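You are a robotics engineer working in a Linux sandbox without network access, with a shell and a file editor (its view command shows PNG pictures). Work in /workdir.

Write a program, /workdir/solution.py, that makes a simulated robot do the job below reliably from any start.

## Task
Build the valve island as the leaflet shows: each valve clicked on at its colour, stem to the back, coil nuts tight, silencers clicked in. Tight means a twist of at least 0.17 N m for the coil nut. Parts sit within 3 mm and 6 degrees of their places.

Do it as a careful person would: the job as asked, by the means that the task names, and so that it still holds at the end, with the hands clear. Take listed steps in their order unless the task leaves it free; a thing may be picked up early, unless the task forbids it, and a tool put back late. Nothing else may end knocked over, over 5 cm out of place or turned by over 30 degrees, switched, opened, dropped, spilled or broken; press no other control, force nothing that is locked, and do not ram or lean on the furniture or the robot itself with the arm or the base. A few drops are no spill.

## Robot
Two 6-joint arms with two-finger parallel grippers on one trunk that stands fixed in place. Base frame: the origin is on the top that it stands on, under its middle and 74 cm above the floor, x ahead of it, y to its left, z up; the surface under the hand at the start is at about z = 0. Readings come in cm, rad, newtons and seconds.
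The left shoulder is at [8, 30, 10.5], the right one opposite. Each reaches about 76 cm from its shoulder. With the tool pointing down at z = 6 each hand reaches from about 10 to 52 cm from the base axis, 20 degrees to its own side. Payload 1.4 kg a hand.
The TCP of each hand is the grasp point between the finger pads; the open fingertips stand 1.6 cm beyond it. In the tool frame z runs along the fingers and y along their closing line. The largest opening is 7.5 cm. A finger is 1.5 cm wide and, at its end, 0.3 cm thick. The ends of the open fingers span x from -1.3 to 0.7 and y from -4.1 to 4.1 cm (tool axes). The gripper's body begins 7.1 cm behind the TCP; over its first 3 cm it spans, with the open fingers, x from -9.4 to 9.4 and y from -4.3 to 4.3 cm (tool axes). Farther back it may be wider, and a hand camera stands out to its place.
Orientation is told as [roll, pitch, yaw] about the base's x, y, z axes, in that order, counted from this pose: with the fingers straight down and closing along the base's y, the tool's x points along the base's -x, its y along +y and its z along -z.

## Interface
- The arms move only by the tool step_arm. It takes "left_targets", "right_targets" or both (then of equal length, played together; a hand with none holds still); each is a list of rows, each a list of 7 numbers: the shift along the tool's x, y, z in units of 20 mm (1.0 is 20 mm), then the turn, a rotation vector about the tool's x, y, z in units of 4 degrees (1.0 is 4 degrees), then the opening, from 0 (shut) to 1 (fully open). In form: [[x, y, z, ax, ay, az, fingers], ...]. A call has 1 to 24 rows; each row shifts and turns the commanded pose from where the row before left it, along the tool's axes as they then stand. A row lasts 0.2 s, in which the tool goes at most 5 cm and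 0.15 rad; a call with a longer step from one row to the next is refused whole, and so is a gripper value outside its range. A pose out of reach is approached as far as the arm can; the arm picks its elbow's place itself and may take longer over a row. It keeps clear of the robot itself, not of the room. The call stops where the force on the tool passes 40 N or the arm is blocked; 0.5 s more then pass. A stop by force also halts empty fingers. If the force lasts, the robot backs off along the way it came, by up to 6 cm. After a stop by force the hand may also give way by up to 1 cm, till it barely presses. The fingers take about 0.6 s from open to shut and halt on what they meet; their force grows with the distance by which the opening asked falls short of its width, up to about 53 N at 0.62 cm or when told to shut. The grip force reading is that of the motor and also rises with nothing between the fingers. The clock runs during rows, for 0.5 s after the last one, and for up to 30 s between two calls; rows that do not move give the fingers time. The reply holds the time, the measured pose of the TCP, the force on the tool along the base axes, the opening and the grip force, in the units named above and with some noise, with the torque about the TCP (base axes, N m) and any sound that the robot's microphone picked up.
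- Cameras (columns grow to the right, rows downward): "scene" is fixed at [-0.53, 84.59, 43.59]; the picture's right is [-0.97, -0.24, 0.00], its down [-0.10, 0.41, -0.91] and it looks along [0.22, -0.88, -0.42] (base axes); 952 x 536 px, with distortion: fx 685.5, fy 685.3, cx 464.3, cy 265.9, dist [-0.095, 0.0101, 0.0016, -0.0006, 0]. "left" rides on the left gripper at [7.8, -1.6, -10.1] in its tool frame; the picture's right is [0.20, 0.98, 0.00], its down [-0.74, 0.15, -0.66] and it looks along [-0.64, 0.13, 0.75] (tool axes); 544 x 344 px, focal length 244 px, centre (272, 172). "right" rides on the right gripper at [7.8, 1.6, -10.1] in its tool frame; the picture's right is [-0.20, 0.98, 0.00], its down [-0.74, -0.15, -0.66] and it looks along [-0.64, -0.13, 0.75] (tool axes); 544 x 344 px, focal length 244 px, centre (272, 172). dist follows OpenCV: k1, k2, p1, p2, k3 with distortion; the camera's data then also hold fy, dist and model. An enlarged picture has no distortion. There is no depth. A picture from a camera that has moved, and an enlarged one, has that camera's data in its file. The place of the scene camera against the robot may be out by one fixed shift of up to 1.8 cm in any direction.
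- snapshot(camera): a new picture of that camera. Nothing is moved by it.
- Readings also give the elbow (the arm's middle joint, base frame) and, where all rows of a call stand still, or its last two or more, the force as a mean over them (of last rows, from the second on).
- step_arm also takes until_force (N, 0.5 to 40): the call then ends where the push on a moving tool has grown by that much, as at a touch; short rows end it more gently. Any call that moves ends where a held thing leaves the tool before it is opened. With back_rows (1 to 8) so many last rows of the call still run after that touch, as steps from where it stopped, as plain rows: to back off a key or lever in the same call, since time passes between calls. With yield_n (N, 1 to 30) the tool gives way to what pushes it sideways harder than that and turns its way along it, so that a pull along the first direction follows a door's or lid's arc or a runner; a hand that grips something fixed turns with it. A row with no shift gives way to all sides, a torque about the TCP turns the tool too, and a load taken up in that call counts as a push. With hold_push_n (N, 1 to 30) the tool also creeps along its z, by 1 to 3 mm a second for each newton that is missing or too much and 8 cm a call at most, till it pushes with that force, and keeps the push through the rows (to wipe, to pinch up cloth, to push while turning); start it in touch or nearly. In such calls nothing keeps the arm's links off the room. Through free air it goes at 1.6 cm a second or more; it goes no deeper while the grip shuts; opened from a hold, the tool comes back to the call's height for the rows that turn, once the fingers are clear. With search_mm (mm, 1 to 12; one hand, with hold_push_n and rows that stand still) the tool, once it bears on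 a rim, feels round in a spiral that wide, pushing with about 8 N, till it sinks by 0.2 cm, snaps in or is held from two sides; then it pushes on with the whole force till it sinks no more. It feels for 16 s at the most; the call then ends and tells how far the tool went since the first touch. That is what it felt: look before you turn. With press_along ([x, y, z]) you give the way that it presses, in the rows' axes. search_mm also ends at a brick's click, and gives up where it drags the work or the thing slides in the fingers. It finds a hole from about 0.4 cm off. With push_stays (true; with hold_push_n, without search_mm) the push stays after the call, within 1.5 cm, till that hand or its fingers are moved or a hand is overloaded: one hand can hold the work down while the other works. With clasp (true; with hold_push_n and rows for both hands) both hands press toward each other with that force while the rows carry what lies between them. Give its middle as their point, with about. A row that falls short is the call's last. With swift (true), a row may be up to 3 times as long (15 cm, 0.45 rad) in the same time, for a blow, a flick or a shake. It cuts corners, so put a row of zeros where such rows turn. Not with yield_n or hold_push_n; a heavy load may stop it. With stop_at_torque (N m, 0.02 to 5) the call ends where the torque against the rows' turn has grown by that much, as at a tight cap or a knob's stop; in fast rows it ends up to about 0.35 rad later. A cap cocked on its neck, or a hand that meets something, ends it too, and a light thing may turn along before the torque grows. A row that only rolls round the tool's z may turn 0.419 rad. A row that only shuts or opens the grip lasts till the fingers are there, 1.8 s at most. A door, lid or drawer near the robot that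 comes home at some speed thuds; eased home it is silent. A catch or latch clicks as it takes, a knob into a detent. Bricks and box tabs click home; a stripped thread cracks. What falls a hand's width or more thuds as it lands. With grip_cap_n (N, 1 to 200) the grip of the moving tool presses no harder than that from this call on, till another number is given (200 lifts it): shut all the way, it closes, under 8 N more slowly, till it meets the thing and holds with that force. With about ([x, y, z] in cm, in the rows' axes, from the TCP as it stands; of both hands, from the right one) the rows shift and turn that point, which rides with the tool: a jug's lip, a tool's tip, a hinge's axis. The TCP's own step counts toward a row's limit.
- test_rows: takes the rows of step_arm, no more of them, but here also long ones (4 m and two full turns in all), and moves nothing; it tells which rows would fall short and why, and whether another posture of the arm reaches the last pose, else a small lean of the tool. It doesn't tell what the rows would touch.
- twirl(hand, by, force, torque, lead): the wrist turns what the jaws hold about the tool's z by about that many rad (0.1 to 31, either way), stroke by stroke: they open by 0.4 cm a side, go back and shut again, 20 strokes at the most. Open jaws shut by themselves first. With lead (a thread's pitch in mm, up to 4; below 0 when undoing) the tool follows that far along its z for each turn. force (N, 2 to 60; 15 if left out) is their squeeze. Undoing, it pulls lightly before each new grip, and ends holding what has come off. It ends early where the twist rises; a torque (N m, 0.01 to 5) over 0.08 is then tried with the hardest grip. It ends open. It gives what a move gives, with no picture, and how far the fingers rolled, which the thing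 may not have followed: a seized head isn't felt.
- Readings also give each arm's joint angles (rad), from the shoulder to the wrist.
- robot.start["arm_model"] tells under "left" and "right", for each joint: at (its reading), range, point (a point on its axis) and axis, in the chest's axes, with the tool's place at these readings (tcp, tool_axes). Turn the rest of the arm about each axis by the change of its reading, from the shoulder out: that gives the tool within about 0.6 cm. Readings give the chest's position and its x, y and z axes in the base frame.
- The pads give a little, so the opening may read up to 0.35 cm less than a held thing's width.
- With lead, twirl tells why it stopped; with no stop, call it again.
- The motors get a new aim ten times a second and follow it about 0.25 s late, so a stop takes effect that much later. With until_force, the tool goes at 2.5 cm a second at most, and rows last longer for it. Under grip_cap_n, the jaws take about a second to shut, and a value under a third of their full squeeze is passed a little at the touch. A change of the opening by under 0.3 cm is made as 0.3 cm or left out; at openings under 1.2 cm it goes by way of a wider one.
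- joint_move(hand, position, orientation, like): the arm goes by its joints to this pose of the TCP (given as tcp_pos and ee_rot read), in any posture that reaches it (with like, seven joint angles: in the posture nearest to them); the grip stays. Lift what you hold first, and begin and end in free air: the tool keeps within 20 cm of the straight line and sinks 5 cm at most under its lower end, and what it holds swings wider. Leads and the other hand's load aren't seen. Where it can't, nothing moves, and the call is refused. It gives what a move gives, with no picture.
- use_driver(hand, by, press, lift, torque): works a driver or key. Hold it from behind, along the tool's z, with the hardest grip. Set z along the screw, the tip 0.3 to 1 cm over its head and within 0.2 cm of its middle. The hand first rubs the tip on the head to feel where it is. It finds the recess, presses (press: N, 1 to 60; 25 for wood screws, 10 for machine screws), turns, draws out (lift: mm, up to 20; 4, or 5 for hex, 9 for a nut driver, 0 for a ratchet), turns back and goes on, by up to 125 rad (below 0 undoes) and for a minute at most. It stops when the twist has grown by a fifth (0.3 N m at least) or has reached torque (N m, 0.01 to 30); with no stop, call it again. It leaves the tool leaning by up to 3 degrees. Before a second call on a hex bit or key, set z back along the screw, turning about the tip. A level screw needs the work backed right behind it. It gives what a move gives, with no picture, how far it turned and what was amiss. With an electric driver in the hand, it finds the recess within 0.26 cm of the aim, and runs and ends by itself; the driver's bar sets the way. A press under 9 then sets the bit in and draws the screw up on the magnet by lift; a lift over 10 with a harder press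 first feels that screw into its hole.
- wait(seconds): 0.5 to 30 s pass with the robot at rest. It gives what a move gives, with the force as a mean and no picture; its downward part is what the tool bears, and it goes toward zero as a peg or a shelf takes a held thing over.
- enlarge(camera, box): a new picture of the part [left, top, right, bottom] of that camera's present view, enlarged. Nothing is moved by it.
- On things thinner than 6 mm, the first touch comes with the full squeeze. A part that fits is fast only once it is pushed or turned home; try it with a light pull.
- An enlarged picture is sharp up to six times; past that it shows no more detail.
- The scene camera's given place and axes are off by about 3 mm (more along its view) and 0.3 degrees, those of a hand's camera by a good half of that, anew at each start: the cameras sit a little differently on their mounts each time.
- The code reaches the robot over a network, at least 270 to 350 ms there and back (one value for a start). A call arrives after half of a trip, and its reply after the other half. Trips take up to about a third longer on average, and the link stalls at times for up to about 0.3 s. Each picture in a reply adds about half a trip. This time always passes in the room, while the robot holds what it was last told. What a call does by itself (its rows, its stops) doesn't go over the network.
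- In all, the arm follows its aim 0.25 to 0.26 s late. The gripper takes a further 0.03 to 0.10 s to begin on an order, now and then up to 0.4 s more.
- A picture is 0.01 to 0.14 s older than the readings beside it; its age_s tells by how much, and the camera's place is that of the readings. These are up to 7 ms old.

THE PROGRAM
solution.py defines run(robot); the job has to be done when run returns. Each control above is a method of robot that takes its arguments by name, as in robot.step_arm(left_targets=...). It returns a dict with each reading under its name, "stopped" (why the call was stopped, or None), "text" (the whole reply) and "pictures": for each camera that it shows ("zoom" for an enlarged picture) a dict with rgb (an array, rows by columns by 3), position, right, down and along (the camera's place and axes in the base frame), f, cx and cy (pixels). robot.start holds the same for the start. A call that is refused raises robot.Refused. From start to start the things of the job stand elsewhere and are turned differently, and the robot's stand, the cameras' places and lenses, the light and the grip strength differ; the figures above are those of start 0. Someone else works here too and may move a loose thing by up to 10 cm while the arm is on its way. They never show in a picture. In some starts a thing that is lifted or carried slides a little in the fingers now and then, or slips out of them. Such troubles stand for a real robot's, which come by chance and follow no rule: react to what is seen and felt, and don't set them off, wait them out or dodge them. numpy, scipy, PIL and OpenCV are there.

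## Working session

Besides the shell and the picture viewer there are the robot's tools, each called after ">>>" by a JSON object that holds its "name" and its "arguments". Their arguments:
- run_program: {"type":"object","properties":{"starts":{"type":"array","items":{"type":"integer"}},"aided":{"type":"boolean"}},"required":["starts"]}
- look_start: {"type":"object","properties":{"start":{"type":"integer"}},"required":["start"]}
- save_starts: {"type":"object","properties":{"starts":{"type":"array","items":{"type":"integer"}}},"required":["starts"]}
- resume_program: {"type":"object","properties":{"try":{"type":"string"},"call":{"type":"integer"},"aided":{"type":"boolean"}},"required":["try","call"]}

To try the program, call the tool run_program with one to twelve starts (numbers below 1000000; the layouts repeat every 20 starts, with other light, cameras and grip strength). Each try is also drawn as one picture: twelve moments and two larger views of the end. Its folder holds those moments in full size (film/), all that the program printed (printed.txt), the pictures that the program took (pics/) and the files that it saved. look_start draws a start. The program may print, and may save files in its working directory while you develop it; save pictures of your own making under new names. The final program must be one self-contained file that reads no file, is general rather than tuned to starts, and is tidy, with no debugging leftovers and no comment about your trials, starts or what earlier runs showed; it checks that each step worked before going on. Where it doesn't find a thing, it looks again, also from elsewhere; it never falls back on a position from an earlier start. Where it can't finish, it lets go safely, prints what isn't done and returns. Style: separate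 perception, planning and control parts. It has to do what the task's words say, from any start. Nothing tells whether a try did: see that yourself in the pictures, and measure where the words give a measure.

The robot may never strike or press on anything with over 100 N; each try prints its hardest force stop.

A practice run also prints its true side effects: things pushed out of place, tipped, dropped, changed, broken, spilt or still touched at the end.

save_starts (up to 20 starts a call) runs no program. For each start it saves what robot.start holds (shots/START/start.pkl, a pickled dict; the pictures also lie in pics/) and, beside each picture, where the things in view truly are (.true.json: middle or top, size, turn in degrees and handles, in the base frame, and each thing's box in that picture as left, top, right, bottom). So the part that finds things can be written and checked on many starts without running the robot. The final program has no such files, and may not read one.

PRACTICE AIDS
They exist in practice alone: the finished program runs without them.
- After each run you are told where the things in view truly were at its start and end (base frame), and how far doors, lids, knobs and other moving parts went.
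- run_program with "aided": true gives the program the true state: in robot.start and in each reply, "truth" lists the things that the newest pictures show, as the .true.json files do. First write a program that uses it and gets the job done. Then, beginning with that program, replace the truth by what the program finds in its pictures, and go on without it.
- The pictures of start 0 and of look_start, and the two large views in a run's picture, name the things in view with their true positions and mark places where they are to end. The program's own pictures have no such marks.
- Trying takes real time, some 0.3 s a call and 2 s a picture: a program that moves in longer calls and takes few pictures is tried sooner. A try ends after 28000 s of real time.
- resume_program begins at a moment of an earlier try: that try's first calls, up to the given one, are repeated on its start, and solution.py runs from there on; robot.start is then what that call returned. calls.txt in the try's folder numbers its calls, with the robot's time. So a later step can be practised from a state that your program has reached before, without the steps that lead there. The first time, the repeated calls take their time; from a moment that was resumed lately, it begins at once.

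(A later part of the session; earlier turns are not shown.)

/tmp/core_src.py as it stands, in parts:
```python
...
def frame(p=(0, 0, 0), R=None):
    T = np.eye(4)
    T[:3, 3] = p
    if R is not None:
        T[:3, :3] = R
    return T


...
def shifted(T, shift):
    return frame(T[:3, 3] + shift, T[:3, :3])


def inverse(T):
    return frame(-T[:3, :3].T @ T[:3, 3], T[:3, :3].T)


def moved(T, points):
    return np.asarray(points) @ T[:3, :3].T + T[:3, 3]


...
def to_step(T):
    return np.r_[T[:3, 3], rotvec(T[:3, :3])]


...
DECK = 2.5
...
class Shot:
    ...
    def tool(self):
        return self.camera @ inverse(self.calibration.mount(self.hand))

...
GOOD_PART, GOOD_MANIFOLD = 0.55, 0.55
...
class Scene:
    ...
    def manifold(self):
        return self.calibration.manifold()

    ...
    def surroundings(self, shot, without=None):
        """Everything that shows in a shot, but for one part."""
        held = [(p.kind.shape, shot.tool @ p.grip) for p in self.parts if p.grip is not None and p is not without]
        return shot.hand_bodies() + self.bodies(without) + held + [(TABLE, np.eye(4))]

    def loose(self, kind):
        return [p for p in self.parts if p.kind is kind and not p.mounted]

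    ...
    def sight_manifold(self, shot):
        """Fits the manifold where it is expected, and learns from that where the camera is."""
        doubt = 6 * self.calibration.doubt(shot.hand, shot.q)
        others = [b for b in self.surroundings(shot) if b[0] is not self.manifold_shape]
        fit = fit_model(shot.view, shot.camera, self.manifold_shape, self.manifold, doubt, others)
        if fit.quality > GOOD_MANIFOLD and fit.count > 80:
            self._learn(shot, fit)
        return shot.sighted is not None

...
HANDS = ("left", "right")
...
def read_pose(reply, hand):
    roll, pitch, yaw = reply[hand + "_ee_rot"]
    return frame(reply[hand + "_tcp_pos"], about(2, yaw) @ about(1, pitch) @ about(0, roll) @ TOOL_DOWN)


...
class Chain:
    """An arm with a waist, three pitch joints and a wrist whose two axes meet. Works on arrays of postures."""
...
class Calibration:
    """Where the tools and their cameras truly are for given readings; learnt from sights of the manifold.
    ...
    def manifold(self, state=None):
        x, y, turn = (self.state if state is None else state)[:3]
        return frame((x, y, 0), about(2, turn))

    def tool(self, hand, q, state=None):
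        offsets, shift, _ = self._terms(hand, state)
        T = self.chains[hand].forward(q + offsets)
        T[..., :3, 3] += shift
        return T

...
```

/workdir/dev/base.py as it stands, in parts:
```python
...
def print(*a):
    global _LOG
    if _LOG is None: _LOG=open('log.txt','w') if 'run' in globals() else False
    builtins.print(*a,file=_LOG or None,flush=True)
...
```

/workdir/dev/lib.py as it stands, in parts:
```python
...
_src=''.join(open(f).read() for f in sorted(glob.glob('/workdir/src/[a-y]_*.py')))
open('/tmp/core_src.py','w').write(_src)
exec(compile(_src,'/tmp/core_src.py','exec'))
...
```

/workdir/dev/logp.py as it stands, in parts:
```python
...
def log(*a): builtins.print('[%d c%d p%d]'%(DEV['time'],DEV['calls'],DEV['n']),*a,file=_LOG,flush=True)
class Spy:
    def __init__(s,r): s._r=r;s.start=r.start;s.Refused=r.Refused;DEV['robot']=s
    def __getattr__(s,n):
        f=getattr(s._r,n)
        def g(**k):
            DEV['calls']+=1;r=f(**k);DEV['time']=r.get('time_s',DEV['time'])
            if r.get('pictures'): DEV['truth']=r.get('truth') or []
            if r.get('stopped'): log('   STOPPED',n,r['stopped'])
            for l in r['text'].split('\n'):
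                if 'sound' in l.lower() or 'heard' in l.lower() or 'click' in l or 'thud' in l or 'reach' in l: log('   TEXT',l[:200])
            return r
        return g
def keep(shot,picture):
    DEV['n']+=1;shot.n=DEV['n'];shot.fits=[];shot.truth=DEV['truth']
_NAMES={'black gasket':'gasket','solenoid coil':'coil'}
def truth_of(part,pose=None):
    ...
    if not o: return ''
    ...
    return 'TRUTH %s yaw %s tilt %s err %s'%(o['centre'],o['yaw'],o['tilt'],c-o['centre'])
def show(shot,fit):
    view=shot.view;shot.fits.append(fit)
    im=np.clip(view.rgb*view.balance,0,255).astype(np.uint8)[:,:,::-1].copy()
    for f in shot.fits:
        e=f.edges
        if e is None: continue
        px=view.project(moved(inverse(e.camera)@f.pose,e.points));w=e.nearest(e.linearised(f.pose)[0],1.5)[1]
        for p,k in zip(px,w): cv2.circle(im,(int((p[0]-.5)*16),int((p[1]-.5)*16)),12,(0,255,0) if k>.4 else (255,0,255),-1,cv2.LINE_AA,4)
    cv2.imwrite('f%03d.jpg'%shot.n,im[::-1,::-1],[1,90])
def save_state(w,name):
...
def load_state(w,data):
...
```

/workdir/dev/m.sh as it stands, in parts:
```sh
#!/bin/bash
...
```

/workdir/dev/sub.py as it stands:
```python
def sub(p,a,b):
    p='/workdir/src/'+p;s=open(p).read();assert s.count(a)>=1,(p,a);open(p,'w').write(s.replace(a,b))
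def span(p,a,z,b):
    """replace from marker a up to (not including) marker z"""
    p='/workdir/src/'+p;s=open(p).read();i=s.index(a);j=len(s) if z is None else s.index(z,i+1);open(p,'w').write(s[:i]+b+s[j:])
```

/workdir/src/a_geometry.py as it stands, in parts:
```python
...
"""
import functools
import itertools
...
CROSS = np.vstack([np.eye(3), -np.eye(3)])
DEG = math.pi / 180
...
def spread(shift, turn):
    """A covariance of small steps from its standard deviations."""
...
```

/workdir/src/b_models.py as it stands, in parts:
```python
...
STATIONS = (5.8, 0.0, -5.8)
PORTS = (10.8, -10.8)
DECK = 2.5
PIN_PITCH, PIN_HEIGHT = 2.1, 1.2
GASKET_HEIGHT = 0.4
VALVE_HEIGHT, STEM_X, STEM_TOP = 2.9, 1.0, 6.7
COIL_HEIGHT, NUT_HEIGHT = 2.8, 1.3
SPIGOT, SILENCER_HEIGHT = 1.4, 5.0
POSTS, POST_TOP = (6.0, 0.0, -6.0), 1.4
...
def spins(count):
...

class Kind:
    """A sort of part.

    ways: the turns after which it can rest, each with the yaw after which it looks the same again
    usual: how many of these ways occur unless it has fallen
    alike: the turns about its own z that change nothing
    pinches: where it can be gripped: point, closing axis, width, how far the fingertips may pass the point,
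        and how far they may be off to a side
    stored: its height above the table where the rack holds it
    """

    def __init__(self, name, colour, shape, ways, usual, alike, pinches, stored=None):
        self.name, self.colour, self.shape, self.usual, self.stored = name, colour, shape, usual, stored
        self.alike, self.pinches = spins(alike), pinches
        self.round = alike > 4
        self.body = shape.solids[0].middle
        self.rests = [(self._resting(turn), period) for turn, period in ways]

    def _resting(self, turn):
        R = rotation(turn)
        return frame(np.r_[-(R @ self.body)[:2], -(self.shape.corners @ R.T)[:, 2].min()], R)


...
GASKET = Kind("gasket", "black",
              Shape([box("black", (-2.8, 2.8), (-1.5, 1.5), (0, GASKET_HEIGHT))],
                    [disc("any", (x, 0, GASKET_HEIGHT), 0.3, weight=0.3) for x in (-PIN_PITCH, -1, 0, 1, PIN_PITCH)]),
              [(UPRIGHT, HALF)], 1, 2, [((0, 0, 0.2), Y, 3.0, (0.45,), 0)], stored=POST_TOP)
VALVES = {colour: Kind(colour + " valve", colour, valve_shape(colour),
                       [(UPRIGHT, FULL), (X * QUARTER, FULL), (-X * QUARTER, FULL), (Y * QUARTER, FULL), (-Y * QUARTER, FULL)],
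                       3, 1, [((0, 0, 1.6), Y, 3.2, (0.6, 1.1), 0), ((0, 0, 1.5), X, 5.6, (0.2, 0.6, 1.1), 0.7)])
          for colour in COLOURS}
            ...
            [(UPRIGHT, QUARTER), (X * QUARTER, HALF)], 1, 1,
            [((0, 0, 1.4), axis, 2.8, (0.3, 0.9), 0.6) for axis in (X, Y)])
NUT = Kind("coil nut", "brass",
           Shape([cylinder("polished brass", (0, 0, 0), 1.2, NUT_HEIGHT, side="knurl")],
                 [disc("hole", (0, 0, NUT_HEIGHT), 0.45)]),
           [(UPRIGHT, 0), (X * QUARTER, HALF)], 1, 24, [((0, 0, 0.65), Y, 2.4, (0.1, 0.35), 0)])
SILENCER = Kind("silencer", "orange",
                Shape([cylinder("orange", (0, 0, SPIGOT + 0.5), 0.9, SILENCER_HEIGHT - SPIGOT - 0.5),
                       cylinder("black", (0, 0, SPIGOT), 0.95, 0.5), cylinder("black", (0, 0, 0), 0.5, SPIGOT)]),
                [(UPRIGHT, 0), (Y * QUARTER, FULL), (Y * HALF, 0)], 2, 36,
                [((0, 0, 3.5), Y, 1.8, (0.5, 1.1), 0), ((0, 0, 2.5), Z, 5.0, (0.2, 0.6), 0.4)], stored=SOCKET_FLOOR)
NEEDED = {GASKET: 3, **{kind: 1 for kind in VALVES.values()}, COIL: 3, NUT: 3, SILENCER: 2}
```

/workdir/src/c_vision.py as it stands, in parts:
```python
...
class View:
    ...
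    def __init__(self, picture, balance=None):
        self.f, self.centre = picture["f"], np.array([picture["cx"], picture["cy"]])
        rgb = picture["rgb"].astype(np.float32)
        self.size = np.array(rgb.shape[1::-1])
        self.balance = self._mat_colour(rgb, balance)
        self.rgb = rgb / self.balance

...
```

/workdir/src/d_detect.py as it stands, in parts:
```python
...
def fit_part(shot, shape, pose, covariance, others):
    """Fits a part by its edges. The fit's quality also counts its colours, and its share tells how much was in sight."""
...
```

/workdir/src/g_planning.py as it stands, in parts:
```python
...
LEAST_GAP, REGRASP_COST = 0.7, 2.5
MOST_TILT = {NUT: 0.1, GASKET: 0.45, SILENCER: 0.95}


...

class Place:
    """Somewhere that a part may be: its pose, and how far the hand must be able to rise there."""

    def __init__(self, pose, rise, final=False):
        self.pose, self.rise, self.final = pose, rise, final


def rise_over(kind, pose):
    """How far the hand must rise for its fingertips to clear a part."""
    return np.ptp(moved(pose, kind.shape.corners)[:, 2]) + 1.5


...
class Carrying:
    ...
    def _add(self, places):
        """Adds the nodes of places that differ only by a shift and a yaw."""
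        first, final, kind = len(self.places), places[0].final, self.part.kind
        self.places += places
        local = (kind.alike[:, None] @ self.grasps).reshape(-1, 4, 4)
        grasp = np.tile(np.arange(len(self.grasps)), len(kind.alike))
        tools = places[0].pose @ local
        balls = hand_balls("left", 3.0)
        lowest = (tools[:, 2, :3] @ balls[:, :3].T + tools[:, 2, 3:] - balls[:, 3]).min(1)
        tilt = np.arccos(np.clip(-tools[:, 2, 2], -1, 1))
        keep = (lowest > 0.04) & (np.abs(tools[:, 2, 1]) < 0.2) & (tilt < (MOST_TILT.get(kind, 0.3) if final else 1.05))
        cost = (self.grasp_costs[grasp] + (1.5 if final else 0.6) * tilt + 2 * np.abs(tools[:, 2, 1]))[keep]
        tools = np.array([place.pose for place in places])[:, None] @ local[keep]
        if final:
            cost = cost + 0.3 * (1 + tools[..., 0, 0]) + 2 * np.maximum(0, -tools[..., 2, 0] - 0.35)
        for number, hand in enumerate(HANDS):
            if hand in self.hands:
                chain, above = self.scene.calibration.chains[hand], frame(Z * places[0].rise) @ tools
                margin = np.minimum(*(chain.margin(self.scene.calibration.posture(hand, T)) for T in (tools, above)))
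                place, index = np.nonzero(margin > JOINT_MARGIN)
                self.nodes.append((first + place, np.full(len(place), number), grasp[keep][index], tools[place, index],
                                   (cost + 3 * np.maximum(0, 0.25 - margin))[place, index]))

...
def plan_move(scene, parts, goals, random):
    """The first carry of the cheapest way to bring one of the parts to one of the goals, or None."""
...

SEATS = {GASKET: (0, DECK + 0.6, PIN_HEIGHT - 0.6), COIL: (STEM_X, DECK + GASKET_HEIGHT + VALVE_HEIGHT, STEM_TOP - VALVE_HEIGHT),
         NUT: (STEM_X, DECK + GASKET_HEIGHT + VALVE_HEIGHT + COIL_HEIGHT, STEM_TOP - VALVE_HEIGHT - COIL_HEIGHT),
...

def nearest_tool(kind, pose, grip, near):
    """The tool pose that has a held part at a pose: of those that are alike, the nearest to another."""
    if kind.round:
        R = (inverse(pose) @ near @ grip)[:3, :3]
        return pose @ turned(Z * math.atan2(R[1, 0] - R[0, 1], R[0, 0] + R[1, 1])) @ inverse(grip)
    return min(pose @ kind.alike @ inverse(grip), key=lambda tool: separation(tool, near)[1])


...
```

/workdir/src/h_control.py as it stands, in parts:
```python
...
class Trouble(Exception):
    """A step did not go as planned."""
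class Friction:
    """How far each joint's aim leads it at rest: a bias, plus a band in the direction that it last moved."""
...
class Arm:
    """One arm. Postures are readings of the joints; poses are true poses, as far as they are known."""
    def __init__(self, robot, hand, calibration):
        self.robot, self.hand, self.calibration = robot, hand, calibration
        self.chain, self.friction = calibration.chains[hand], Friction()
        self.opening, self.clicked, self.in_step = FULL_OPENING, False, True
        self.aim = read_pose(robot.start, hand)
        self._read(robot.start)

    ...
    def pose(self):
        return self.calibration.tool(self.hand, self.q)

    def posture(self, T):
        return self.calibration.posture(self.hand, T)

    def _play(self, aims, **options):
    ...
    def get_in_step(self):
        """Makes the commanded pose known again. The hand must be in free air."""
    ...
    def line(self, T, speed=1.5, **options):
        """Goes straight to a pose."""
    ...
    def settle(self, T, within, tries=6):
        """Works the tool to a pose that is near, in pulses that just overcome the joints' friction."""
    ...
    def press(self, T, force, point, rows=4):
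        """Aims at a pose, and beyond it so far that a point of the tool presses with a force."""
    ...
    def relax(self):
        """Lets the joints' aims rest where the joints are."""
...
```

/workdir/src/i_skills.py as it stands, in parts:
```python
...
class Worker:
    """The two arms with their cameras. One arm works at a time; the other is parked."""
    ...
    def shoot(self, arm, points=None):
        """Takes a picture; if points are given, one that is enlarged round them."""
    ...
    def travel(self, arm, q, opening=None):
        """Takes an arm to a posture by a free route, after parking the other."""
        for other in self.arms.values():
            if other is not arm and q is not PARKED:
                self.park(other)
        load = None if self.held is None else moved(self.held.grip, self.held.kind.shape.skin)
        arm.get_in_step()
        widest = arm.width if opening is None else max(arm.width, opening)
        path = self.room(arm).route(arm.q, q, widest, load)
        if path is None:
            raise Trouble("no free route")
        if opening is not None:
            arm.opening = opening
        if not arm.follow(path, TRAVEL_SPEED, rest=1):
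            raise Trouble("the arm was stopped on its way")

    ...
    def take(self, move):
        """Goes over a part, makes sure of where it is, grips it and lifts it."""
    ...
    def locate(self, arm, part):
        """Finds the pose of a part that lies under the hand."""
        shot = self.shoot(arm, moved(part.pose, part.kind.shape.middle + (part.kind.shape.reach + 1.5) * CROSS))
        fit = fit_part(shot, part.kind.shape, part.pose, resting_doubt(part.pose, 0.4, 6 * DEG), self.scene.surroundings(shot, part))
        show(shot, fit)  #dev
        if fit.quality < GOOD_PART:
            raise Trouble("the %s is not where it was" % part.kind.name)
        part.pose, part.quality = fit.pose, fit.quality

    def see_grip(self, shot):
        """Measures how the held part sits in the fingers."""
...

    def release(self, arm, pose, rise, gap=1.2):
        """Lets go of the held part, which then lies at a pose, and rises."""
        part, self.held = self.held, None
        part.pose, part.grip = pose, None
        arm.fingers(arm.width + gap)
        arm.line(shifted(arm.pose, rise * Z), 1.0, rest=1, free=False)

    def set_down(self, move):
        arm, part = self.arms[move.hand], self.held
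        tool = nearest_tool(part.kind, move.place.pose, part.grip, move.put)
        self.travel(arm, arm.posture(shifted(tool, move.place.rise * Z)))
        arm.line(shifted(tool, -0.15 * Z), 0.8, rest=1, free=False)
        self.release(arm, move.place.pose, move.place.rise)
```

View /workdir/v/a.png

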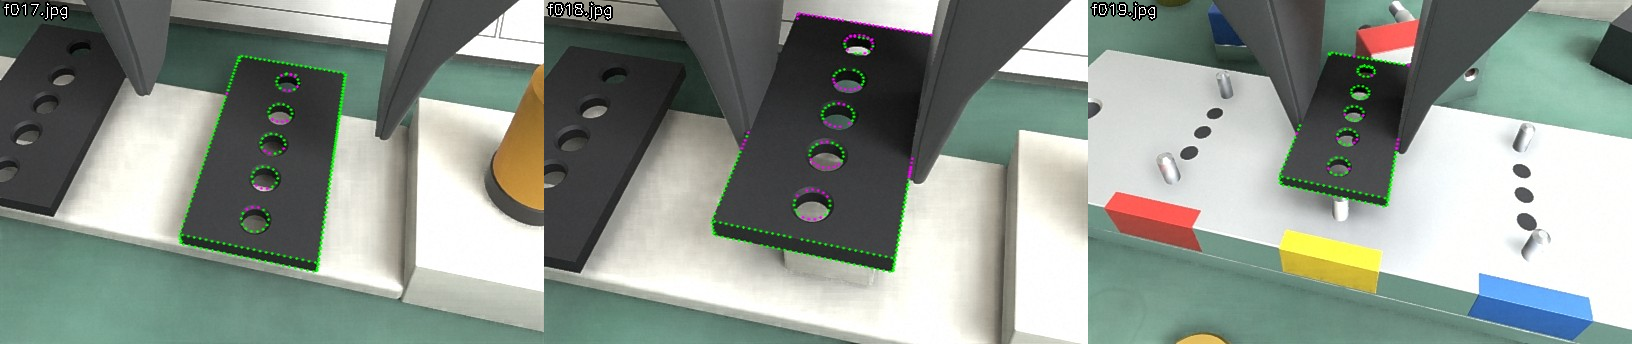

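```bash
cd /workdir/dev; python - <<'E'
from sub import *
sub('h_control.py','''        return self.calibration.tool(self.hand, self.q)

    def posture(self, T):
        return self.calibration.posture(self.hand, T)
''','''        return self.trim @ self.calibration.tool(self.hand, self.q)

    def posture(self, T):
        return self.calibration.posture(self.hand, inverse(self.trim) @ T)

    def trim_by(self, shot):
        """Takes the tool's pose from a shot, for as long as the hand stays near."""
        self.trim = shot.tool @ inverse(self.calibration.tool(self.hand, shot.q))
''')
sub('h_control.py','self.aim = read_pose(robot.start, hand)','self.aim, self.trim = read_pose(robot.start, hand), np.eye(4)')
sub('i_skills.py','''        arm.get_in_step()
''','''        arm.get_in_step()
        arm.trim = np.eye(4)
''')
sub('i_skills.py','''    def release(''','''    def see_seat(self, arm, seat):
        """Measures the hand against the manifold, and the held part in the hand, from one picture."""
        points = np.vstack([moved(seat, CROSS * (4, 7, 1)), moved(arm.pose @ self.held.grip, self.held.kind.shape.corners)])
        shot = self.shoot(arm, points)
        if not self.scene.sight_manifold(shot):
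            raise Trouble("the manifold was not seen")
        arm.trim_by(shot)
        self.see_grip(shot)
        return shot

    def release(''')
sub('e_scene.py','''        if fit.quality > GOOD_MANIFOLD and fit.count > 80:''','''        show(shot, fit)  #dev
        if fit.quality > GOOD_MANIFOLD and fit.count > 80:''')
s=open('lib.py').read().replace("open('/tmp/core_src.py','w')","def show(*a): pass\ndef log(*a): pass\nopen('/tmp/core_src.py','w')");open('lib.py','w').write(s)
E
cat >> logp.py <<'E'
def resumed(robot,path):
    import copy
    data=STATE_DATA
    w=Worker.__new__(Worker);w.robot=robot=Spy(robot);cal=w.calibration=Calibration.__new__(Calibration);cal.chains={h:Chain.__new__(Chain) for h in HANDS}
    w.scene=Scene(cal);w.random=np.random.default_rng(0);w.held=None;w.arms={}
    for h in HANDS:
        a=w.arms[h]=Arm.__new__(Arm);a.robot=robot;a.hand=h;a.calibration=cal;a.chain=cal.chains[h];a.friction=Friction();a.clicked=False;a.trim=np.eye(4);a.reply=robot.start
    load_state(w,data);return w
def err(w,arm,seat):
    P=arm.pose@w.held.grip;T=nearest_tool(w.held.kind,seat,w.held.grip,arm.pose)@w.held.grip
    return to_step(inverse(T)@P)*(1,1,1,57,57,57)*([1]*6 if T[0,0]>0 else [-1,-1,1,-1,-1,1])
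E
cat > rb.sh <<'E'
#!/bin/bash
# rb.sh run state extra.py : build a resuming program
cd /workdir;d=$(ls -d runs/$1*|head -1)
python - $d/state_$2.pkl <<'P' > /tmp/state.py
import sys,zlib,base64,pickle
b=open(sys.argv[1],'rb').read();print('import zlib,base64\nSTATE_DATA=zlib.decompress(base64.b64decode(%r))'%base64.b64encode(zlib.compress(b)));print(sys.argv[1],'call',pickle.loads(b)['calls'],file=sys.stderr)
P
dev/build.sh dev/logp.py /tmp/state.py dev/$3
E
chmod +x rb.sh
cat > e2.py <<'E'
def run(robot):
    w=resumed(robot,'');sc=w.scene;arm=w.arms['left'];part=w.held;kind=part.kind
    for off in ([0,0],[.1,0],[0,.1],[.2,0],[0,-.2],[-.3,0],[0,.3],[0,0]):
        top=lambda h: sc.manifold@frame((off[0],off[1],DECK+h))
        seat=lambda: sc.manifold@frame((0,0,DECK))
        goal=lambda h: nearest_tool(kind,top(h),part.grip,arm.pose)
        w.see_seat(arm,seat())
        arm.line(goal(1.5),.8,rest=1);log('line',err(w,arm,seat()))
        arm.settle(goal(1.5),.04);log('settled',err(w,arm,seat()))
        w.see_seat(arm,seat());log('seen',off,err(w,arm,seat()),truth_of(part,arm.pose@part.grip))
        arm.line(goal(0.6),.3,rest=1,free=False);log('down',err(w,arm,seat()),arm.reply['left_ft_force'])
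        arm.press(goal(0.6),-4*Z,part.grip[:3,3]);log('press',err(w,arm,seat()),arm.reply['left_ft_force'])
        w.see_seat(arm,seat());log('seen',err(w,arm,seat()),truth_of(part,arm.pose@part.grip))
        arm.relax();arm.line(shifted(arm.pose,1.5*Z),.8,rest=1,free=False)
E
./rb.sh 014 hover e2.py
```

```text
runs/014_start10/state_hover.pkl call 54
```

>>> {"name": "resume_program", "arguments": {"try": "014_start10", "call": 54, "aided": true}}

```text
start 10: the program ran to its end; ended at 287 s after 93 calls; force stops 0; side effects: island gasket2 is still touched; picture: runs/015_start10/film.png
truly, at the start (base frame, cm): black gasket middle [43.2, 18.8, 1.6], turned -90.0 degrees; solenoid coil middle [11.4, -9.3, 1.4], turned -30.0 degrees; black gasket middle [43.2, 12.8, 1.6], turned -90.0 degrees; solenoid coil middle [30.1, -11.6, 1.4], turned 71.0 degrees; black gasket middle [43.2, 6.8, 1.6], turned -90.0 degrees; solenoid coil middle [36.2, -5.1, 1.4], turned 145.0 degrees; red valve middle [33.1, 7.1, 1.6], turned 32.0 degrees; coil nut middle [17.2, 10.6, 0.7], turned 7.0 degrees; yellow valve middle [26.0, 27.3, 3.4], turned -64.0 degrees; coil nut middle [36.5, 22.5, 0.7], turned -172.0 degrees; blue valve middle [34.2, 15.8, 3.4], turned -81.0 degrees; coil nut middle [34.6, 29.4, 0.7], turned 117.0 degrees; silencer middle [43.2, 0.8, 2.9], turned -90.0 degrees; silencer middle [37.6, -14.6, 0.9], turned -110.0 degrees; new element middle [20.7, -29.0, 1.7], turned -90.0 degrees; filter bowl middle [20.7, -42.0, 8.2], turned -90.0 degrees
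truly, at the end (base frame, cm): black gasket middle [43.2, 18.8, 1.6], turned -90.0 degrees; solenoid coil middle [11.4, -9.3, 1.4], turned -30.0 degrees; black gasket middle [43.2, 12.8, 1.6], turned -90.0 degrees; solenoid coil middle [30.1, -11.6, 1.4], turned 71.0 degrees; black gasket middle [24.1, 7.9, 4.6], turned -90.0 degrees; solenoid coil middle [36.2, -5.1, 1.4], turned 145.0 degrees; red valve middle [33.1, 7.1, 1.6], turned 32.0 degrees; coil nut middle [17.2, 10.6, 0.7], turned 7.0 degrees; yellow valve middle [26.0, 27.3, 3.4], turned -64.0 degrees; coil nut middle [36.5, 22.5, 0.7], turned -172.0 degrees; blue valve middle [34.2, 15.8, 3.4], turned -81.0 degrees; coil nut middle [34.6, 29.4, 0.7], turned 117.0 degrees; silencer middle [43.2, 0.8, 2.9], turned -90.0 degrees; silencer middle [37.6, -14.6, 0.9], turned -110.0 degrees; baffle nut middle [20.7, -42.0, 9.4], turned -90.0 degrees; filter bowl middle [20.7, -42.0, 8.2], turned -90.0 degrees
```

```bash
cd /workdir/runs/015*; cut -c1-190 log.txt; cat printed.txt | tail
```

```text
[0 c55 p19]   grip q 0.91 share 0.99 [ 0.03  0.02  0.01 -0.14 -0.09 -0.02]
[147 c56 p19] line [-0.04  0.04  1.35  0.29  0.29 -0.27]
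[156 c62 p19] settled [ 0.04  0.01  1.52  0.12  0.06 -0.18]
[156 c63 p20]   grip q 0.90 share 0.98 [ 0.03  0.    0.    0.05 -0.01  0.03]
[156 c63 p20] seen [0, 0] [-0.06 -0.08  1.49  0.22  0.04 -0.45] TRUTH [24.2, 7.7, 4.3] yaw -90.0 tilt 0 err [ 0.01  0.15 -0.11]
[160 c64 p20] down [ 0.   -0.15  1.03 -0.17 -0.25 -0.28] [-0.1, -1.1, 4.1]
[162 c65 p20] press [-0.05  0.05  0.4   0.51  0.15 -0.17] [-0.8, -0.4, 4.8]
[162 c66 p21]   grip q 0.90 share 0.97 [ 0.01 -0.   -0.01 -0.02 -0.13  0.02]
[162 c66 p21] seen [-0.04 -0.    0.47  0.36  0.06 -0.14] TRUTH [24.2, 7.8, 3.3] yaw -90.0 tilt 0 err [ 0.03  0.12 -0.13]
[166 c69 p22]   grip q 0.90 share 0.99 [ 0.01  0.    0.    0.01  0.04 -0.03]
[169 c70 p22] line [ 0.27 -0.25  1.67 -0.32 -0.08  0.04]
[170 c71 p22] settled [0.09 0.03 1.44 0.18 0.2  0.  ]
[170 c72 p23]   grip q 0.90 share 0.99 [ 0.01  0.    0.   -0.06  0.01 -0.01]
[170 c72 p23] seen [0.1, 0] [ 0.09  0.    1.49  0.24  0.2  -0.03] TRUTH [24.3, 7.8, 4.2] yaw -90.0 tilt 0 err [ 0.05  0.12 -0.01]
[174 c73 p23] down [ 0.04 -0.03  0.64  0.02 -0.03 -0.07] [-0.3, 0.4, 1.9]
[175 c74 p23] press [-0.02  0.07  0.44  0.24  0.2  -0.03] [-0.9, 0.0, 5.6]
[175 c75 p24]   grip q 0.90 share 0.97 [ 0.01  0.   -0.01 -0.04 -0.05 -0.04]
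[175 c75 p24] seen [0.02 0.03 0.49 0.14 0.13 0.07] TRUTH [24.2, 7.8, 3.3] yaw -90.0 tilt 0 err [ 0.08  0.15 -0.11]
[180 c78 p25]   grip q 0.90 share 0.99 [ 0.    0.    0.01 -0.03  0.03 -0.03]
[182 c79 p25] line [-0.07  0.09  1.4   0.17  0.05 -0.01]
[192 c85 p25] settled [-0.05  0.12  1.49  0.   -0.06  0.02]
[192 c86 p26]   grip q 0.90 share 0.99 [ 0.    0.    0.    0.01 -0.   -0.01]
[192 c86 p26] seen [0, 0.1] [-0.03  0.14  1.53 -0.03 -0.06  0.03] TRUTH [24.2, 7.9, 4.3] yaw -90.0 tilt 0 err [ 0.03  0.16 -0.07]
[195 c87 p26] down [ 0.01  0.04  0.68 -0.14  0.05  0.02] [0.2, -1.0, 1.6]
[197 c88 p26] press [ 0.    0.07  0.45 -0.08  0.05  0.03] [-0.2, -1.2, 5.6]
[197 c89 p27]   grip q 0.89 share 0.97 [ 0.01 -0.   -0.01  0.05 -0.03  0.09]
[197 c89 p27] seen [ 0.01  0.01  0.5  -0.21  0.01 -0.04] TRUTH [24.2, 7.9, 3.3] yaw -90.0 tilt 0 err [ 0.06  0.03 -0.1 ]
[201 c92 p28]   grip q 0.90 share 0.99 [ 0.   -0.    0.01  0.09  0.04  0.05]
[203 c93 p28] line [ 0.25  0.    1.57 -0.11 -0.01  0.23]
[205 c94 p28] settled [ 0.21 -0.01  1.53 -0.11  0.1   0.18]
[205 c95 p29]   grip q 0.89 share 0.99 [ 0.    0.    0.   -0.01  0.01 -0.05]
[205 c95 p29] seen [0.2, 0] [ 0.28 -0.02  1.57 -0.16  0.07  0.32] TRUTH [24.5, 7.8, 4.4] yaw -90.0 tilt 0 err [ 0.03  0.1  -0.13]
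[208 c96 p29] down [ 0.08 -0.02  1.06 -0.29  0.19 -0.32] [-0.8, 0.3, 5.3]
[210 c97 p29] press [-0.01  0.04  0.44 -0.12  0.7  -0.17] [-0.4, -0.8, 7.1]
[210 c98 p30]   grip q 0.90 share 0.97 [ 0.01 -0.   -0.01 -0.07 -0.06  0.03]
[210 c98 p30] seen [ 0.01 -0.    0.49 -0.18  0.71 -0.14] TRUTH [24.2, 7.9, 3.3] yaw -90.0 tilt 1 err [ 0.07  0.02 -0.11]
[214 c101 p31]   grip q 0.89 share 0.99 [-0.    0.    0.01  0.02  0.01 -0.07]
[216 c102 p31] line [ 0.06 -0.11  1.47 -0.23  0.   -0.43]
[221 c105 p31] settled [ 0.02 -0.18  1.51 -0.43  0.06  0.17]
[221 c106 p32]   grip q 0.90 share 0.99 [ 0.    0.    0.   -0.02  0.02  0.  ]
[221 c106 p32] seen [0, -0.2] [ 0.1  -0.11  1.53 -0.43  0.07  0.35] TRUTH [24.3, 7.7, 4.3] yaw -90.0 tilt 1 err [ 0.06  0.11 -0.07]
[224 c107 p32] down [-0.03 -0.1   0.62  0.24  0.24  0.04] [0.8, 0.5, 2.0]
[226 c108 p32] press [-0.02  0.06  0.4   0.58  0.19  0.15] [0.3, -0.3, 6.6]
[226 c109 p33]   grip q 0.89 share 0.97 [ 0.   -0.    0.   -0.   -0.03  0.02]
[226 c109 p33] seen [-0.01  0.03  0.48  0.5   0.2   0.14] TRUTH [24.2, 7.8, 3.3] yaw -90.0 tilt 1 err [ 0.04  0.14 -0.12]
[231 c112 p34]   grip q 0.89 share 0.99 [-0.    0.    0.    0.    0.01 -0.03]
[233 c113 p34] line [-0.26  0.    1.51  0.05  0.08 -0.03]
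[233 c113 p34] settled [-0.26  0.    1.51  0.05  0.08 -0.03]
[233 c114 p35]   grip q 0.90 share 0.99 [ 0.    0.    0.01 -0.05 -0.   -0.03]
[233 c114 p35] seen [-0.3, 0] [-0.18  0.09  1.54  0.21  0.01  0.08] TRUTH [24.0, 7.9, 4.3] yaw -90.0 tilt 0 err [ 0.07  0.1  -0.06]
[237 c115 p35] down [-0.18 -0.04  1.01  0.1  -0.22 -0.17] [1.7, 0.3, 6.5]
[238 c116 p35] press [-0.04  0.12  0.42  0.33 -0.62 -0.03] [0.0, 0.3, 6.1]
[238 c117 p36]   grip q 0.90 share 0.97 [ 0.   -0.    0.    0.02  0.1   0.05]
[238 c117 p36] seen [ 0.    0.01  0.52  0.15 -0.54 -0.12] TRUTH [24.2, 7.8, 3.3] yaw -90.0 tilt 0 err [ 0.05  0.12 -0.08]
[243 c120 p37]   grip q 0.90 share 0.99 [-0.    0.    0.    0.05  0.03 -0.01]
[245 c121 p37] line [ 0.03  0.47  1.47  0.22  0.06 -0.24]
[255 c127 p37] settled [-0.03  0.29  1.5   0.34  0.   -0.51]
[255 c128 p38]   grip q 0.88 share 0.98 [ 0.    0.    0.01 -0.07  0.   -0.06]
[255 c128 p38] seen [0, 0.3] [ 0.05  0.34  1.52  0.34 -0.02 -0.25] TRUTH [24.3, 8.2, 4.3] yaw -90.0 tilt 0 err [-0.01  0.05 -0.08]
[258 c129 p38] down [0.16 0.32 1.16 0.17 0.04 0.01] [1.4, -1.4, 10.0]
[260 c130 p38] press [ 0.12  0.33  1.12  0.17 -0.19 -0.17] [1.5, -1.3, 12.7]
[260 c131 p39]   grip q 0.89 share 0.98 [-0.    0.    0.    0.01 -0.05 -0.  ]
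[260 c131 p39] seen [ 0.15  0.28  1.21  0.08 -0.31 -0.24] TRUTH [24.3, 8.1, 4.0] yaw -90.0 tilt 0 err [ 0.1   0.09 -0.09]
[264 c134 p40]   grip q 0.89 share 0.98 [ 0.   -0.    0.    0.04  0.04  0.07]
[267 c135 p40] line [ 0.06 -0.05  1.59 -0.11 -0.16 -0.08]
[277 c141 p40] settled [ 0.04 -0.06  1.48  0.18 -0.11 -0.21]
[277 c142 p41]   grip q 0.89 share 0.98 [ 0.    0.   -0.   -0.04 -0.01 -0.07]
[277 c142 p41] seen [0, 0] [ 0.1  -0.02  1.52  0.19 -0.09  0.  ] TRUTH [24.3, 7.8, 4.3] yaw -90.0 tilt 0 err [ 0.05  0.09 -0.08]
[280 c143 p41] down [ 0.02 -0.05  0.71 -0.09  0.14 -0.04] [0.4, -0.4, 1.0]
[282 c144 p41] press [0.   0.1  0.42 0.24 0.31 0.01] [-0.1, -0.8, 5.7]
[282 c145 p42]   grip q 0.89 share 0.97 [ 0.   -0.   -0.01  0.01 -0.05  0.05]
[282 c145 p42] seen [-0.02  0.02  0.49  0.15  0.26 -0.1 ] TRUTH [24.2, 7.8, 3.3] yaw -90.0 tilt 1 err [ 0.03  0.13 -0.11]
```

```bash
cd /workdir/dev; python - <<'E'
from sub import *
span('g_planning.py','class Place:','def rise_over','''class Place:
    """Somewhere that a part may be, and how far the hand must be able to rise there; a seat has its y on the manifold."""

    def __init__(self, pose, rise, y=None):
        self.pose, self.rise, self.y, self.final = pose, rise, y, y is not None


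''')
span('g_planning.py','SEATS = {','def nearest_tool','''def seat_pose(scene, kind, y, above=0.0):
    return scene.manifold @ frame((kind.seat.x, y, kind.seat.z + above))


def seat_of(scene, kind, y):
    """Where a part is let go at a station or port; the place's rise takes it just clear of what it goes over."""
    return Place(seat_pose(scene, kind, y, kind.seat.drop), kind.seat.entry - kind.seat.drop + 1.0, y)


''')
sub('g_planning.py','MOST_TILT = {NUT: 0.1, GASKET: 0.45, SILENCER: 0.95}\n','')
sub('g_planning.py','MOST_TILT.get(kind, 0.3)','kind.seat.tilt')
sub('b_models.py','class Kind:','''# Where a part belongs on the manifold: x and z, how far above that it first meets its guides, from how far above
# it is let go, the most that the tool may lean, and the push in N that takes it home.
Seat = collections.namedtuple("Seat", "x z entry drop tilt push")


class Kind:''')
sub('a_geometry.py','import functools','import collections\nimport functools')
sub('b_models.py','def __init__(self, name, colour, shape, ways, usual, alike, pinches, stored=None):','def __init__(self, name, colour, shape, ways, usual, alike, pinches, seat, stored=None):')
sub('b_models.py','self.alike, self.pinches = spins(alike), pinches','self.alike, self.pinches, self.seat = spins(alike), pinches, seat')
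sub('b_models.py','(0.45,), 0)], stored=POST_TOP)','(0.1, 0.4), 0)],\n              Seat(0, DECK, PIN_HEIGHT, 0.55, 0.45, 0), stored=POST_TOP)')
sub('b_models.py','(0.2, 0.6, 1.1), 0.7)])','(0.2, 0.6, 1.1), 0.7)],\n                       Seat(0, DECK + GASKET_HEIGHT, PIN_HEIGHT - GASKET_HEIGHT, 0, 0.3, 33))')
sub('b_models.py','for axis in (X, Y)])','for axis in (X, Y)],\n            Seat(STEM_X, VALVE_TOP, STEM_TOP - VALVE_HEIGHT, 0, 0.3, 0))')
sub('b_models.py','(0.1, 0.35), 0)])','(0.1, 0.35), 0)],\n           Seat(STEM_X, VALVE_TOP + COIL_HEIGHT, STEM_TOP - VALVE_HEIGHT - COIL_HEIGHT, 0, 0.1, 0))')
sub('b_models.py','(0.2, 0.6), 0.4)], stored','(0.2, 0.6), 0.4)],\n                Seat(0, DECK - SPIGOT, SPIGOT, 0, 0.95, 33), stored')
sub('b_models.py','COIL_HEIGHT, NUT','VALVE_TOP = DECK + GASKET_HEIGHT + VALVE_HEIGHT\nCOIL_HEIGHT, NUT')
sub('i_skills.py','''    def set_down(self, move):''','''    def _goal(self, arm, y, above):
        """The tool's pose that has the held part over its seat."""
        kind = self.held.kind
        return nearest_tool(kind, seat_pose(self.scene, kind, y, above), self.held.grip, arm.pose)

    def _height(self, arm, y):
        """How far the held part is above its seat."""
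        return (arm.pose @ self.held.grip - seat_pose(self.scene, self.held.kind, y))[2, 3]

    def _push(self, arm, y, above, force):
        return arm.press(self._goal(arm, y, above), -force * Z, self.held.grip[:3, 3])

    def enter(self, arm, y):
        """Brings the held part onto its pins or stem, or into its hole."""
        kind = self.held.kind
        entry, seat = kind.seat.entry, seat_pose(self.scene, kind, y)
        for _ in range(4):
            self.see_seat(arm, seat)
            arm.line(self._goal(arm, y, entry + 0.35), 0.8, rest=1)
            arm.settle(self._goal(arm, y, entry + 0.35), 0.06, tries=4)
            self.see_seat(arm, seat)
            log("  over", err(self, arm, seat), truth_of(self.held, arm.pose @ self.held.grip))  #dev
            arm.settle(self._goal(arm, y, entry + 0.35), 0.06, tries=4)
            arm.line(self._goal(arm, y, entry - 0.5), 0.3, free=False)
            self._push(arm, y, entry - 0.5, 4)
            log("  entered", err(self, arm, seat), arm.reply[arm.hand + "_ft_force"])  #dev
            if self._height(arm, y) < entry - 0.25:
                return
            arm.relax()
            arm.line(shifted(arm.pose, Z), 0.8, rest=1, free=False)
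        raise Trouble("the %s does not go on" % kind.name)

    def set_down(self, move):''')
E
cat > e3.py <<'E'
def tomount(w,kind,ys):
    sc=w.scene
    while True:
        m=plan_move(sc,sc.loose(kind),[seat_of(sc,kind,y) for y in ys],w.random)
        w.take(m);arm=w.arms[m.hand]
        if m.place.final: break
        w.set_down(m)
    tool=nearest_tool(kind,m.place.pose,m.part.grip,m.put)
    w.travel(arm,arm.posture(shifted(tool,m.place.rise*Z)))
    return arm,m
def done(w,arm,y,rise=4):
    part=w.held;sc=w.scene;seat=seat_pose(sc,part.kind,y)
    arm.relax();w.release(arm,seat,rise);part.mounted=True
    shot=w.shoot(arm,moved(seat,CROSS*(4,7,4)));sc.sight_manifold(shot);seat=seat_pose(sc,part.kind,y)
    fit=fit_part(shot,part.kind.shape,seat,spread((.05,.05,.4),2*DEG),sc.surroundings(shot,part));show(shot,fit)
    log('mounted',part.kind.name,'q %.2f'%fit.quality,to_step(inverse(seat)@fit.pose)*(1,1,1,57,57,57),truth_of(part))
def run(robot):
    w=resumed(robot,'');sc=w.scene;arm=w.arms['left']
    w.enter(arm,0);done(w,arm,0)
    ys=[5.8,-5.8]
    while ys:
        arm,m=tomount(w,GASKET,ys);y=m.place.y;ys.remove(y);w.enter(arm,y);done(w,arm,y)
    for colour in ('yellow','blue','red'):
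        y=STATIONS[sc.colours.index(colour)]
        arm,m=tomount(w,VALVES[colour],[y]);w.enter(arm,y)
        for F in (8,12,16,20,25,30):
            arm.clicked=False;w._push(arm,y,0,F);log('push',F,err(w,arm,seat_pose(sc,m.part.kind,y)),arm.reply[arm.hand+'_ft_force'],arm.clicked)
            if arm.clicked: break
        done(w,arm,y,7)
        save_state(w,colour)
E
./rb.sh 014 hover e3.py
```

```text
runs/014_start10/state_hover.pkl call 54
```

>>> {"name": "resume_program", "arguments": {"try": "014_start10", "call": 54, "aided": true}}

```text
start 10: the program crashed; ended at 232 s after 49 calls; force stops 0; side effects: none; picture: runs/016_start10/film.png
truly, at the start (base frame, cm): black gasket middle [43.2, 18.8, 1.6], turned -90.0 degrees; solenoid coil middle [11.4, -9.3, 1.4], turned -30.0 degrees; black gasket middle [43.2, 12.8, 1.6], turned -90.0 degrees; solenoid coil middle [30.1, -11.6, 1.4], turned 71.0 degrees; black gasket middle [43.2, 6.8, 1.6], turned -90.0 degrees; solenoid coil middle [36.2, -5.1, 1.4], turned 145.0 degrees; red valve middle [33.1, 7.1, 1.6], turned 32.0 degrees; coil nut middle [17.2, 10.6, 0.7], turned 7.0 degrees; yellow valve middle [26.0, 27.3, 3.4], turned -64.0 degrees; coil nut middle [36.5, 22.5, 0.7], turned -172.0 degrees; blue valve middle [34.2, 15.8, 3.4], turned -81.0 degrees; coil nut middle [34.6, 29.4, 0.7], turned 117.0 degrees; silencer middle [43.2, 0.8, 2.9], turned -90.0 degrees; silencer middle [37.6, -14.6, 0.9], turned -110.0 degrees; new element middle [20.7, -29.0, 1.7], turned -90.0 degrees; filter bowl middle [20.7, -42.0, 8.2], turned -90.0 degrees
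truly, at the end (base frame, cm): black gasket middle [24.2, 2.0, 2.8], turned -90.0 degrees; solenoid coil middle [11.4, -9.3, 1.4], turned -30.0 degrees; black gasket middle [24.2, 13.6, 2.8], turned -90.0 degrees; solenoid coil middle [30.1, -11.6, 1.4], turned 71.0 degrees; black gasket middle [24.2, 7.8, 2.8], turned -90.0 degrees; solenoid coil middle [36.2, -5.1, 1.4], turned 145.0 degrees; red valve middle [33.1, 7.1, 1.6], turned 32.0 degrees; coil nut middle [17.2, 10.6, 0.7], turned 7.0 degrees; yellow valve middle [26.0, 27.3, 3.4], turned -64.0 degrees; coil nut middle [36.5, 22.5, 0.7], turned -172.0 degrees; blue valve middle [34.2, 15.8, 3.4], turned -81.0 degrees; coil nut middle [34.6, 29.4, 0.7], turned 117.0 degrees; silencer middle [43.2, 0.8, 2.9], turned -90.0 degrees; silencer middle [37.6, -14.6, 0.9], turned -110.0 degrees; baffle nut middle [20.7, -42.0, 9.4], turned -90.0 degrees; filter bowl middle [20.7, -42.0, 8.2], turned -90.0 degrees
Traceback (most recent call last):
  File "solution.py", line 2072, in run
    arm,m=tomount(w,VALVES[colour],[y]);w.enter(arm,y)
          ~~~~~~~^^^^^^^^^^^^^^^^^^^^^^
  File "solution.py", line 2052, in tomount
    w.take(m);arm=w.arms[m.hand]
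    ~~~~~~^^^
  File "solution.py", line 1889, in take
    self.locate(arm, part)
    ~~~~~~~~~~~^^^^^^^^^^^
  File "solution.py", line 1914, in locate
    raise Trouble("the %s is not where it was" % part.kind.name)
<run_path>.Trouble: the yellow valve is not where it was
```

```bash
cd /workdir/runs/016*; grep -v '  grip q 0.[89]' log.txt | cut -c1-190; cat printed.txt | tail
```

```text
[148 c58 p20]   over [-0.06 -0.1   1.57  0.08 -0.02 -0.36] TRUTH [24.2, 7.7, 4.3] yaw -90.0 tilt 0 err [ 0.02  0.14 -0.03]
[155 c61 p20]   entered [-0.02  0.09  0.44  0.3   0.21  0.01] [0.2, -0.2, 5.2]
[160 c65 p21] mounted gasket q 0.97 [ 0.    0.03  0.    0.03 -0.09 -0.08] TRUTH [24.2, 7.8, 2.8] yaw -90.0 tilt 0 err [ 0.07  0.13 -0.1 ]
[165 c67 p22] take gasket left shift [ 0.    0.08 -0.14] q 0.93 TRUTH [43.2, 12.8, 1.6] yaw -90.0 tilt 0 err [ 0.04  0.28 -0.14]
[169 c69 p22]   at grasp [0.03 0.12 0.04]
[172 c70 p22]   width 2.93 12.2
[181 c76 p25]   over [-0.01 -0.04  1.54  0.2  -0.08 -0.23] TRUTH [24.2, 13.6, 4.3] yaw -90.0 tilt 0 err [ 0.03  0.08 -0.06]
[186 c78 p25]   entered [-0.07  0.03  0.24  0.04  0.32  0.04] [1.1, 0.0, 1.8]
[191 c82 p26] mounted gasket q 0.97 [-0.03  0.02 -0.03  0.09 -0.39 -0.04] TRUTH [24.2, 13.6, 2.8] yaw -90.0 tilt 0 err [ 0.03  0.12 -0.1 ]
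[196 c84 p27] take gasket left shift [ 0.11  0.16 -0.16] q 0.92 TRUTH [43.2, 18.8, 1.6] yaw -90.0 tilt 0 err [-0.04  0.33 -0.16]
[200 c86 p27]   at grasp [-0.   -0.08  0.06]
[202 c87 p27]   width 2.92 11.9
[215 c95 p30]   over [ 0.04  0.03  1.44 -0.   -0.1  -0.12] TRUTH [24.2, 2.0, 4.2] yaw -90.0 tilt 0 err [ 0.14  0.15 -0.06]
[220 c97 p30]   entered [-0.12  0.08  0.23  0.27  0.18 -0.03] [0.2, -1.3, 2.9]
[226 c101 p31] mounted gasket q 0.97 [-0.01  0.04  0.03  0.03 -0.03 -0.06] TRUTH [24.2, 2.0, 2.8] yaw -90.0 tilt 0 err [ 0.11  0.12 -0.1 ]
          ~~~~~~~^^^^^^^^^^^^^^^^^^^^^^
  File "solution.py", line 2052, in tomount
    w.take(m);arm=w.arms[m.hand]
    ~~~~~~^^^
  File "solution.py", line 1889, in take
    self.locate(arm, part)
    ~~~~~~~~~~~^^^^^^^^^^^
  File "solution.py", line 1914, in locate
    raise Trouble("the %s is not where it was" % part.kind.name)
<run_path>.Trouble: the yellow valve is not where it was
```

```bash
cd /workdir; python - <<'E'
import json,glob
for f in glob.glob('shots/[0-3]/pics/*scene.true.json')[:2]:
    d=json.load(open(f))
    for o in (d if isinstance(d,list) else d.get('things',[])):
        if 'manif' in o['name'] or 'island' in o['name'] or 'leaflet' in o['name']: print(o)
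print(set(o['name'] for f in glob.glob('shots/*/pics/*.true.json') for d in [json.load(open(f))] for o in (d if isinstance(d,list) else d.get('things',[]))))
E
dev/m.sh 016 3 27 29 30 31 32
```

```text
{'name': 'air filter leaflet', 'centre': [52.6, -39.0, 13.3], 'size': [42.0, 19.3, 26.5], 'yaw': -90.0, 'tilt': 0, 'foot_top_z': [0.0, 26.5], 'box': [687, 190, 962, 538]}
{'valve head body', 'new element', 'coil nut', 'black gasket', 'yellow valve', 'filter bowl', 'solenoid coil', 'bowl guard', 'baffle nut', 'red gasket', 'air filter leaflet', 'valve ball', 'blue valve', 'red valve', 'silencer'}
```

View /workdir/v/a.png

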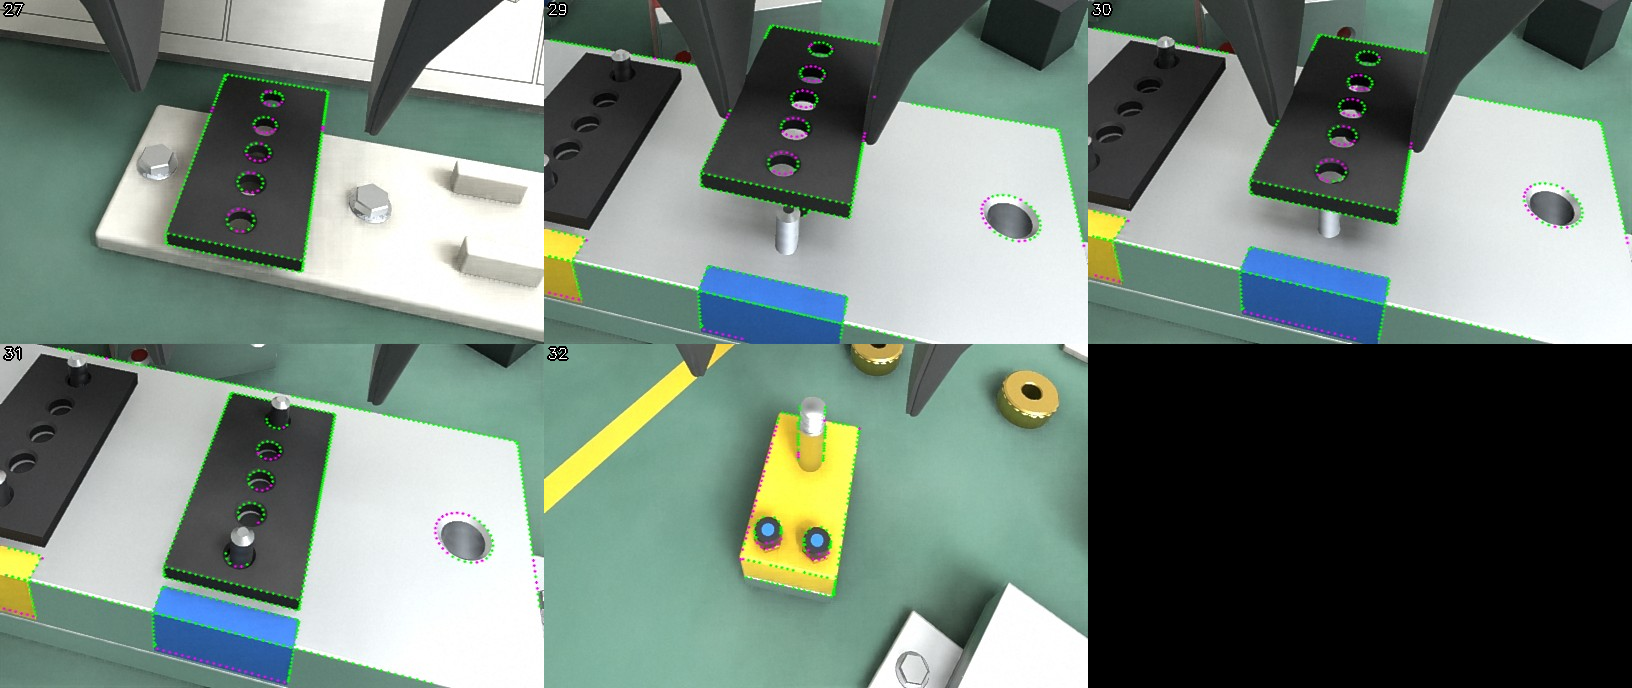

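```bash
cd /workdir; ls runs/016*/pics | head -30; du -sh runs; df -h /workdir | tail -1; python - <<'E'
import cv2,glob,numpy as np
f=sorted(glob.glob('/workdir/runs/016*/pics/*.png'))[-1];im=cv2.imread(f)[::-1,::-1]
print(f,im[140,250],im[190,280],im[240,245],im[250,100])
E
cat runs/016*/calls.txt | tail -3
```

```text
074_zoom.json
074_zoom.png
078_zoom.json
078_zoom.png
086_zoom.json
086_zoom.png
088_zoom.json
088_zoom.png
094_zoom.json
094_zoom.png
097_zoom.json
097_zoom.png
099_zoom.json
099_zoom.png
106_zoom.json
106_zoom.png
108_zoom.json
108_zoom.png
114_zoom.json
114_zoom.png
116_zoom.json
116_zoom.png
121_zoom.json
121_zoom.png
128_zoom.json
128_zoom.png
130_zoom.json
130_zoom.png
435M	runs
/dev/vda        252G  1.9G   80G   3% /
/workdir/runs/016_start10/pics/130_zoom.png [ 76 254 255] [80 76 75] [ 91 194 217] [156 176 127]
101 226.4 s enlarge
102 231.2 s step_arm
103 231.6 s enlarge
```

```bash
cd /workdir/dev; python - <<'E'
from sub import *
sub('c_vision.py','''        self.size = np.array(rgb.shape[1::-1])
''','''        overexposed = (rgb[..., 0] > 248) & (rgb[..., 2] < 0.7 * rgb[..., 1])
        rgb[overexposed, 0] = np.maximum(rgb[overexposed, 0], rgb[overexposed, 1] / 0.87)
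        self.size = np.array(rgb.shape[1::-1])
''')
sub('b_models.py','DECK = 2.5','DECK = 2.6')
sub('b_models.py','PORTS = (10.8, -10.8)','PORTS = (10.9, -10.9)')
s=open('logp.py').read()
s=s.replace("shot.truth=DEV['truth']","shot.truth=DEV['truth'];shot.picture=picture")
s=s.replace("def show(shot,fit):\n","""def show(shot,fit,name='manifold'):
    if not hasattr(shot,'n'): return
    if DUMP: pickle.dump(dict(n=shot.n,pic={**shot.picture,'rgb':cv2.imencode('.png',shot.picture['rgb'])[1]},balance=shot.view.balance,camera=shot.camera,tool=shot.tool,width=shot.width,name=name,pose=fit.pose,q=fit.quality,
        colours=DEV['scene'].colours,manifold=DEV['scene'].manifold,parts=[(p.kind.name,p.pose if p.grip is None else shot.tool@p.grip) for p in DEV['scene'].parts]),open('fits.pkl','ab'))
""")
s=s.replace("class Spy:","""DUMP=True
_init=Scene.__init__
def _spy_init(self,*a): _init(self,*a);DEV['scene']=self
Scene.__init__=_spy_init
class Spy:""")
open('logp.py','w').write(s)
sub('i_skills.py','show(shot, fit)','show(shot, fit, part.kind.name)')
s=open('e3.py').read().replace('show(shot,fit)','show(shot,fit,part.kind.name)');open('e3.py','w').write(s)
E
./rb.sh 014 hover e3.py
```

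```text
runs/014_start10/state_hover.pkl call 54
```

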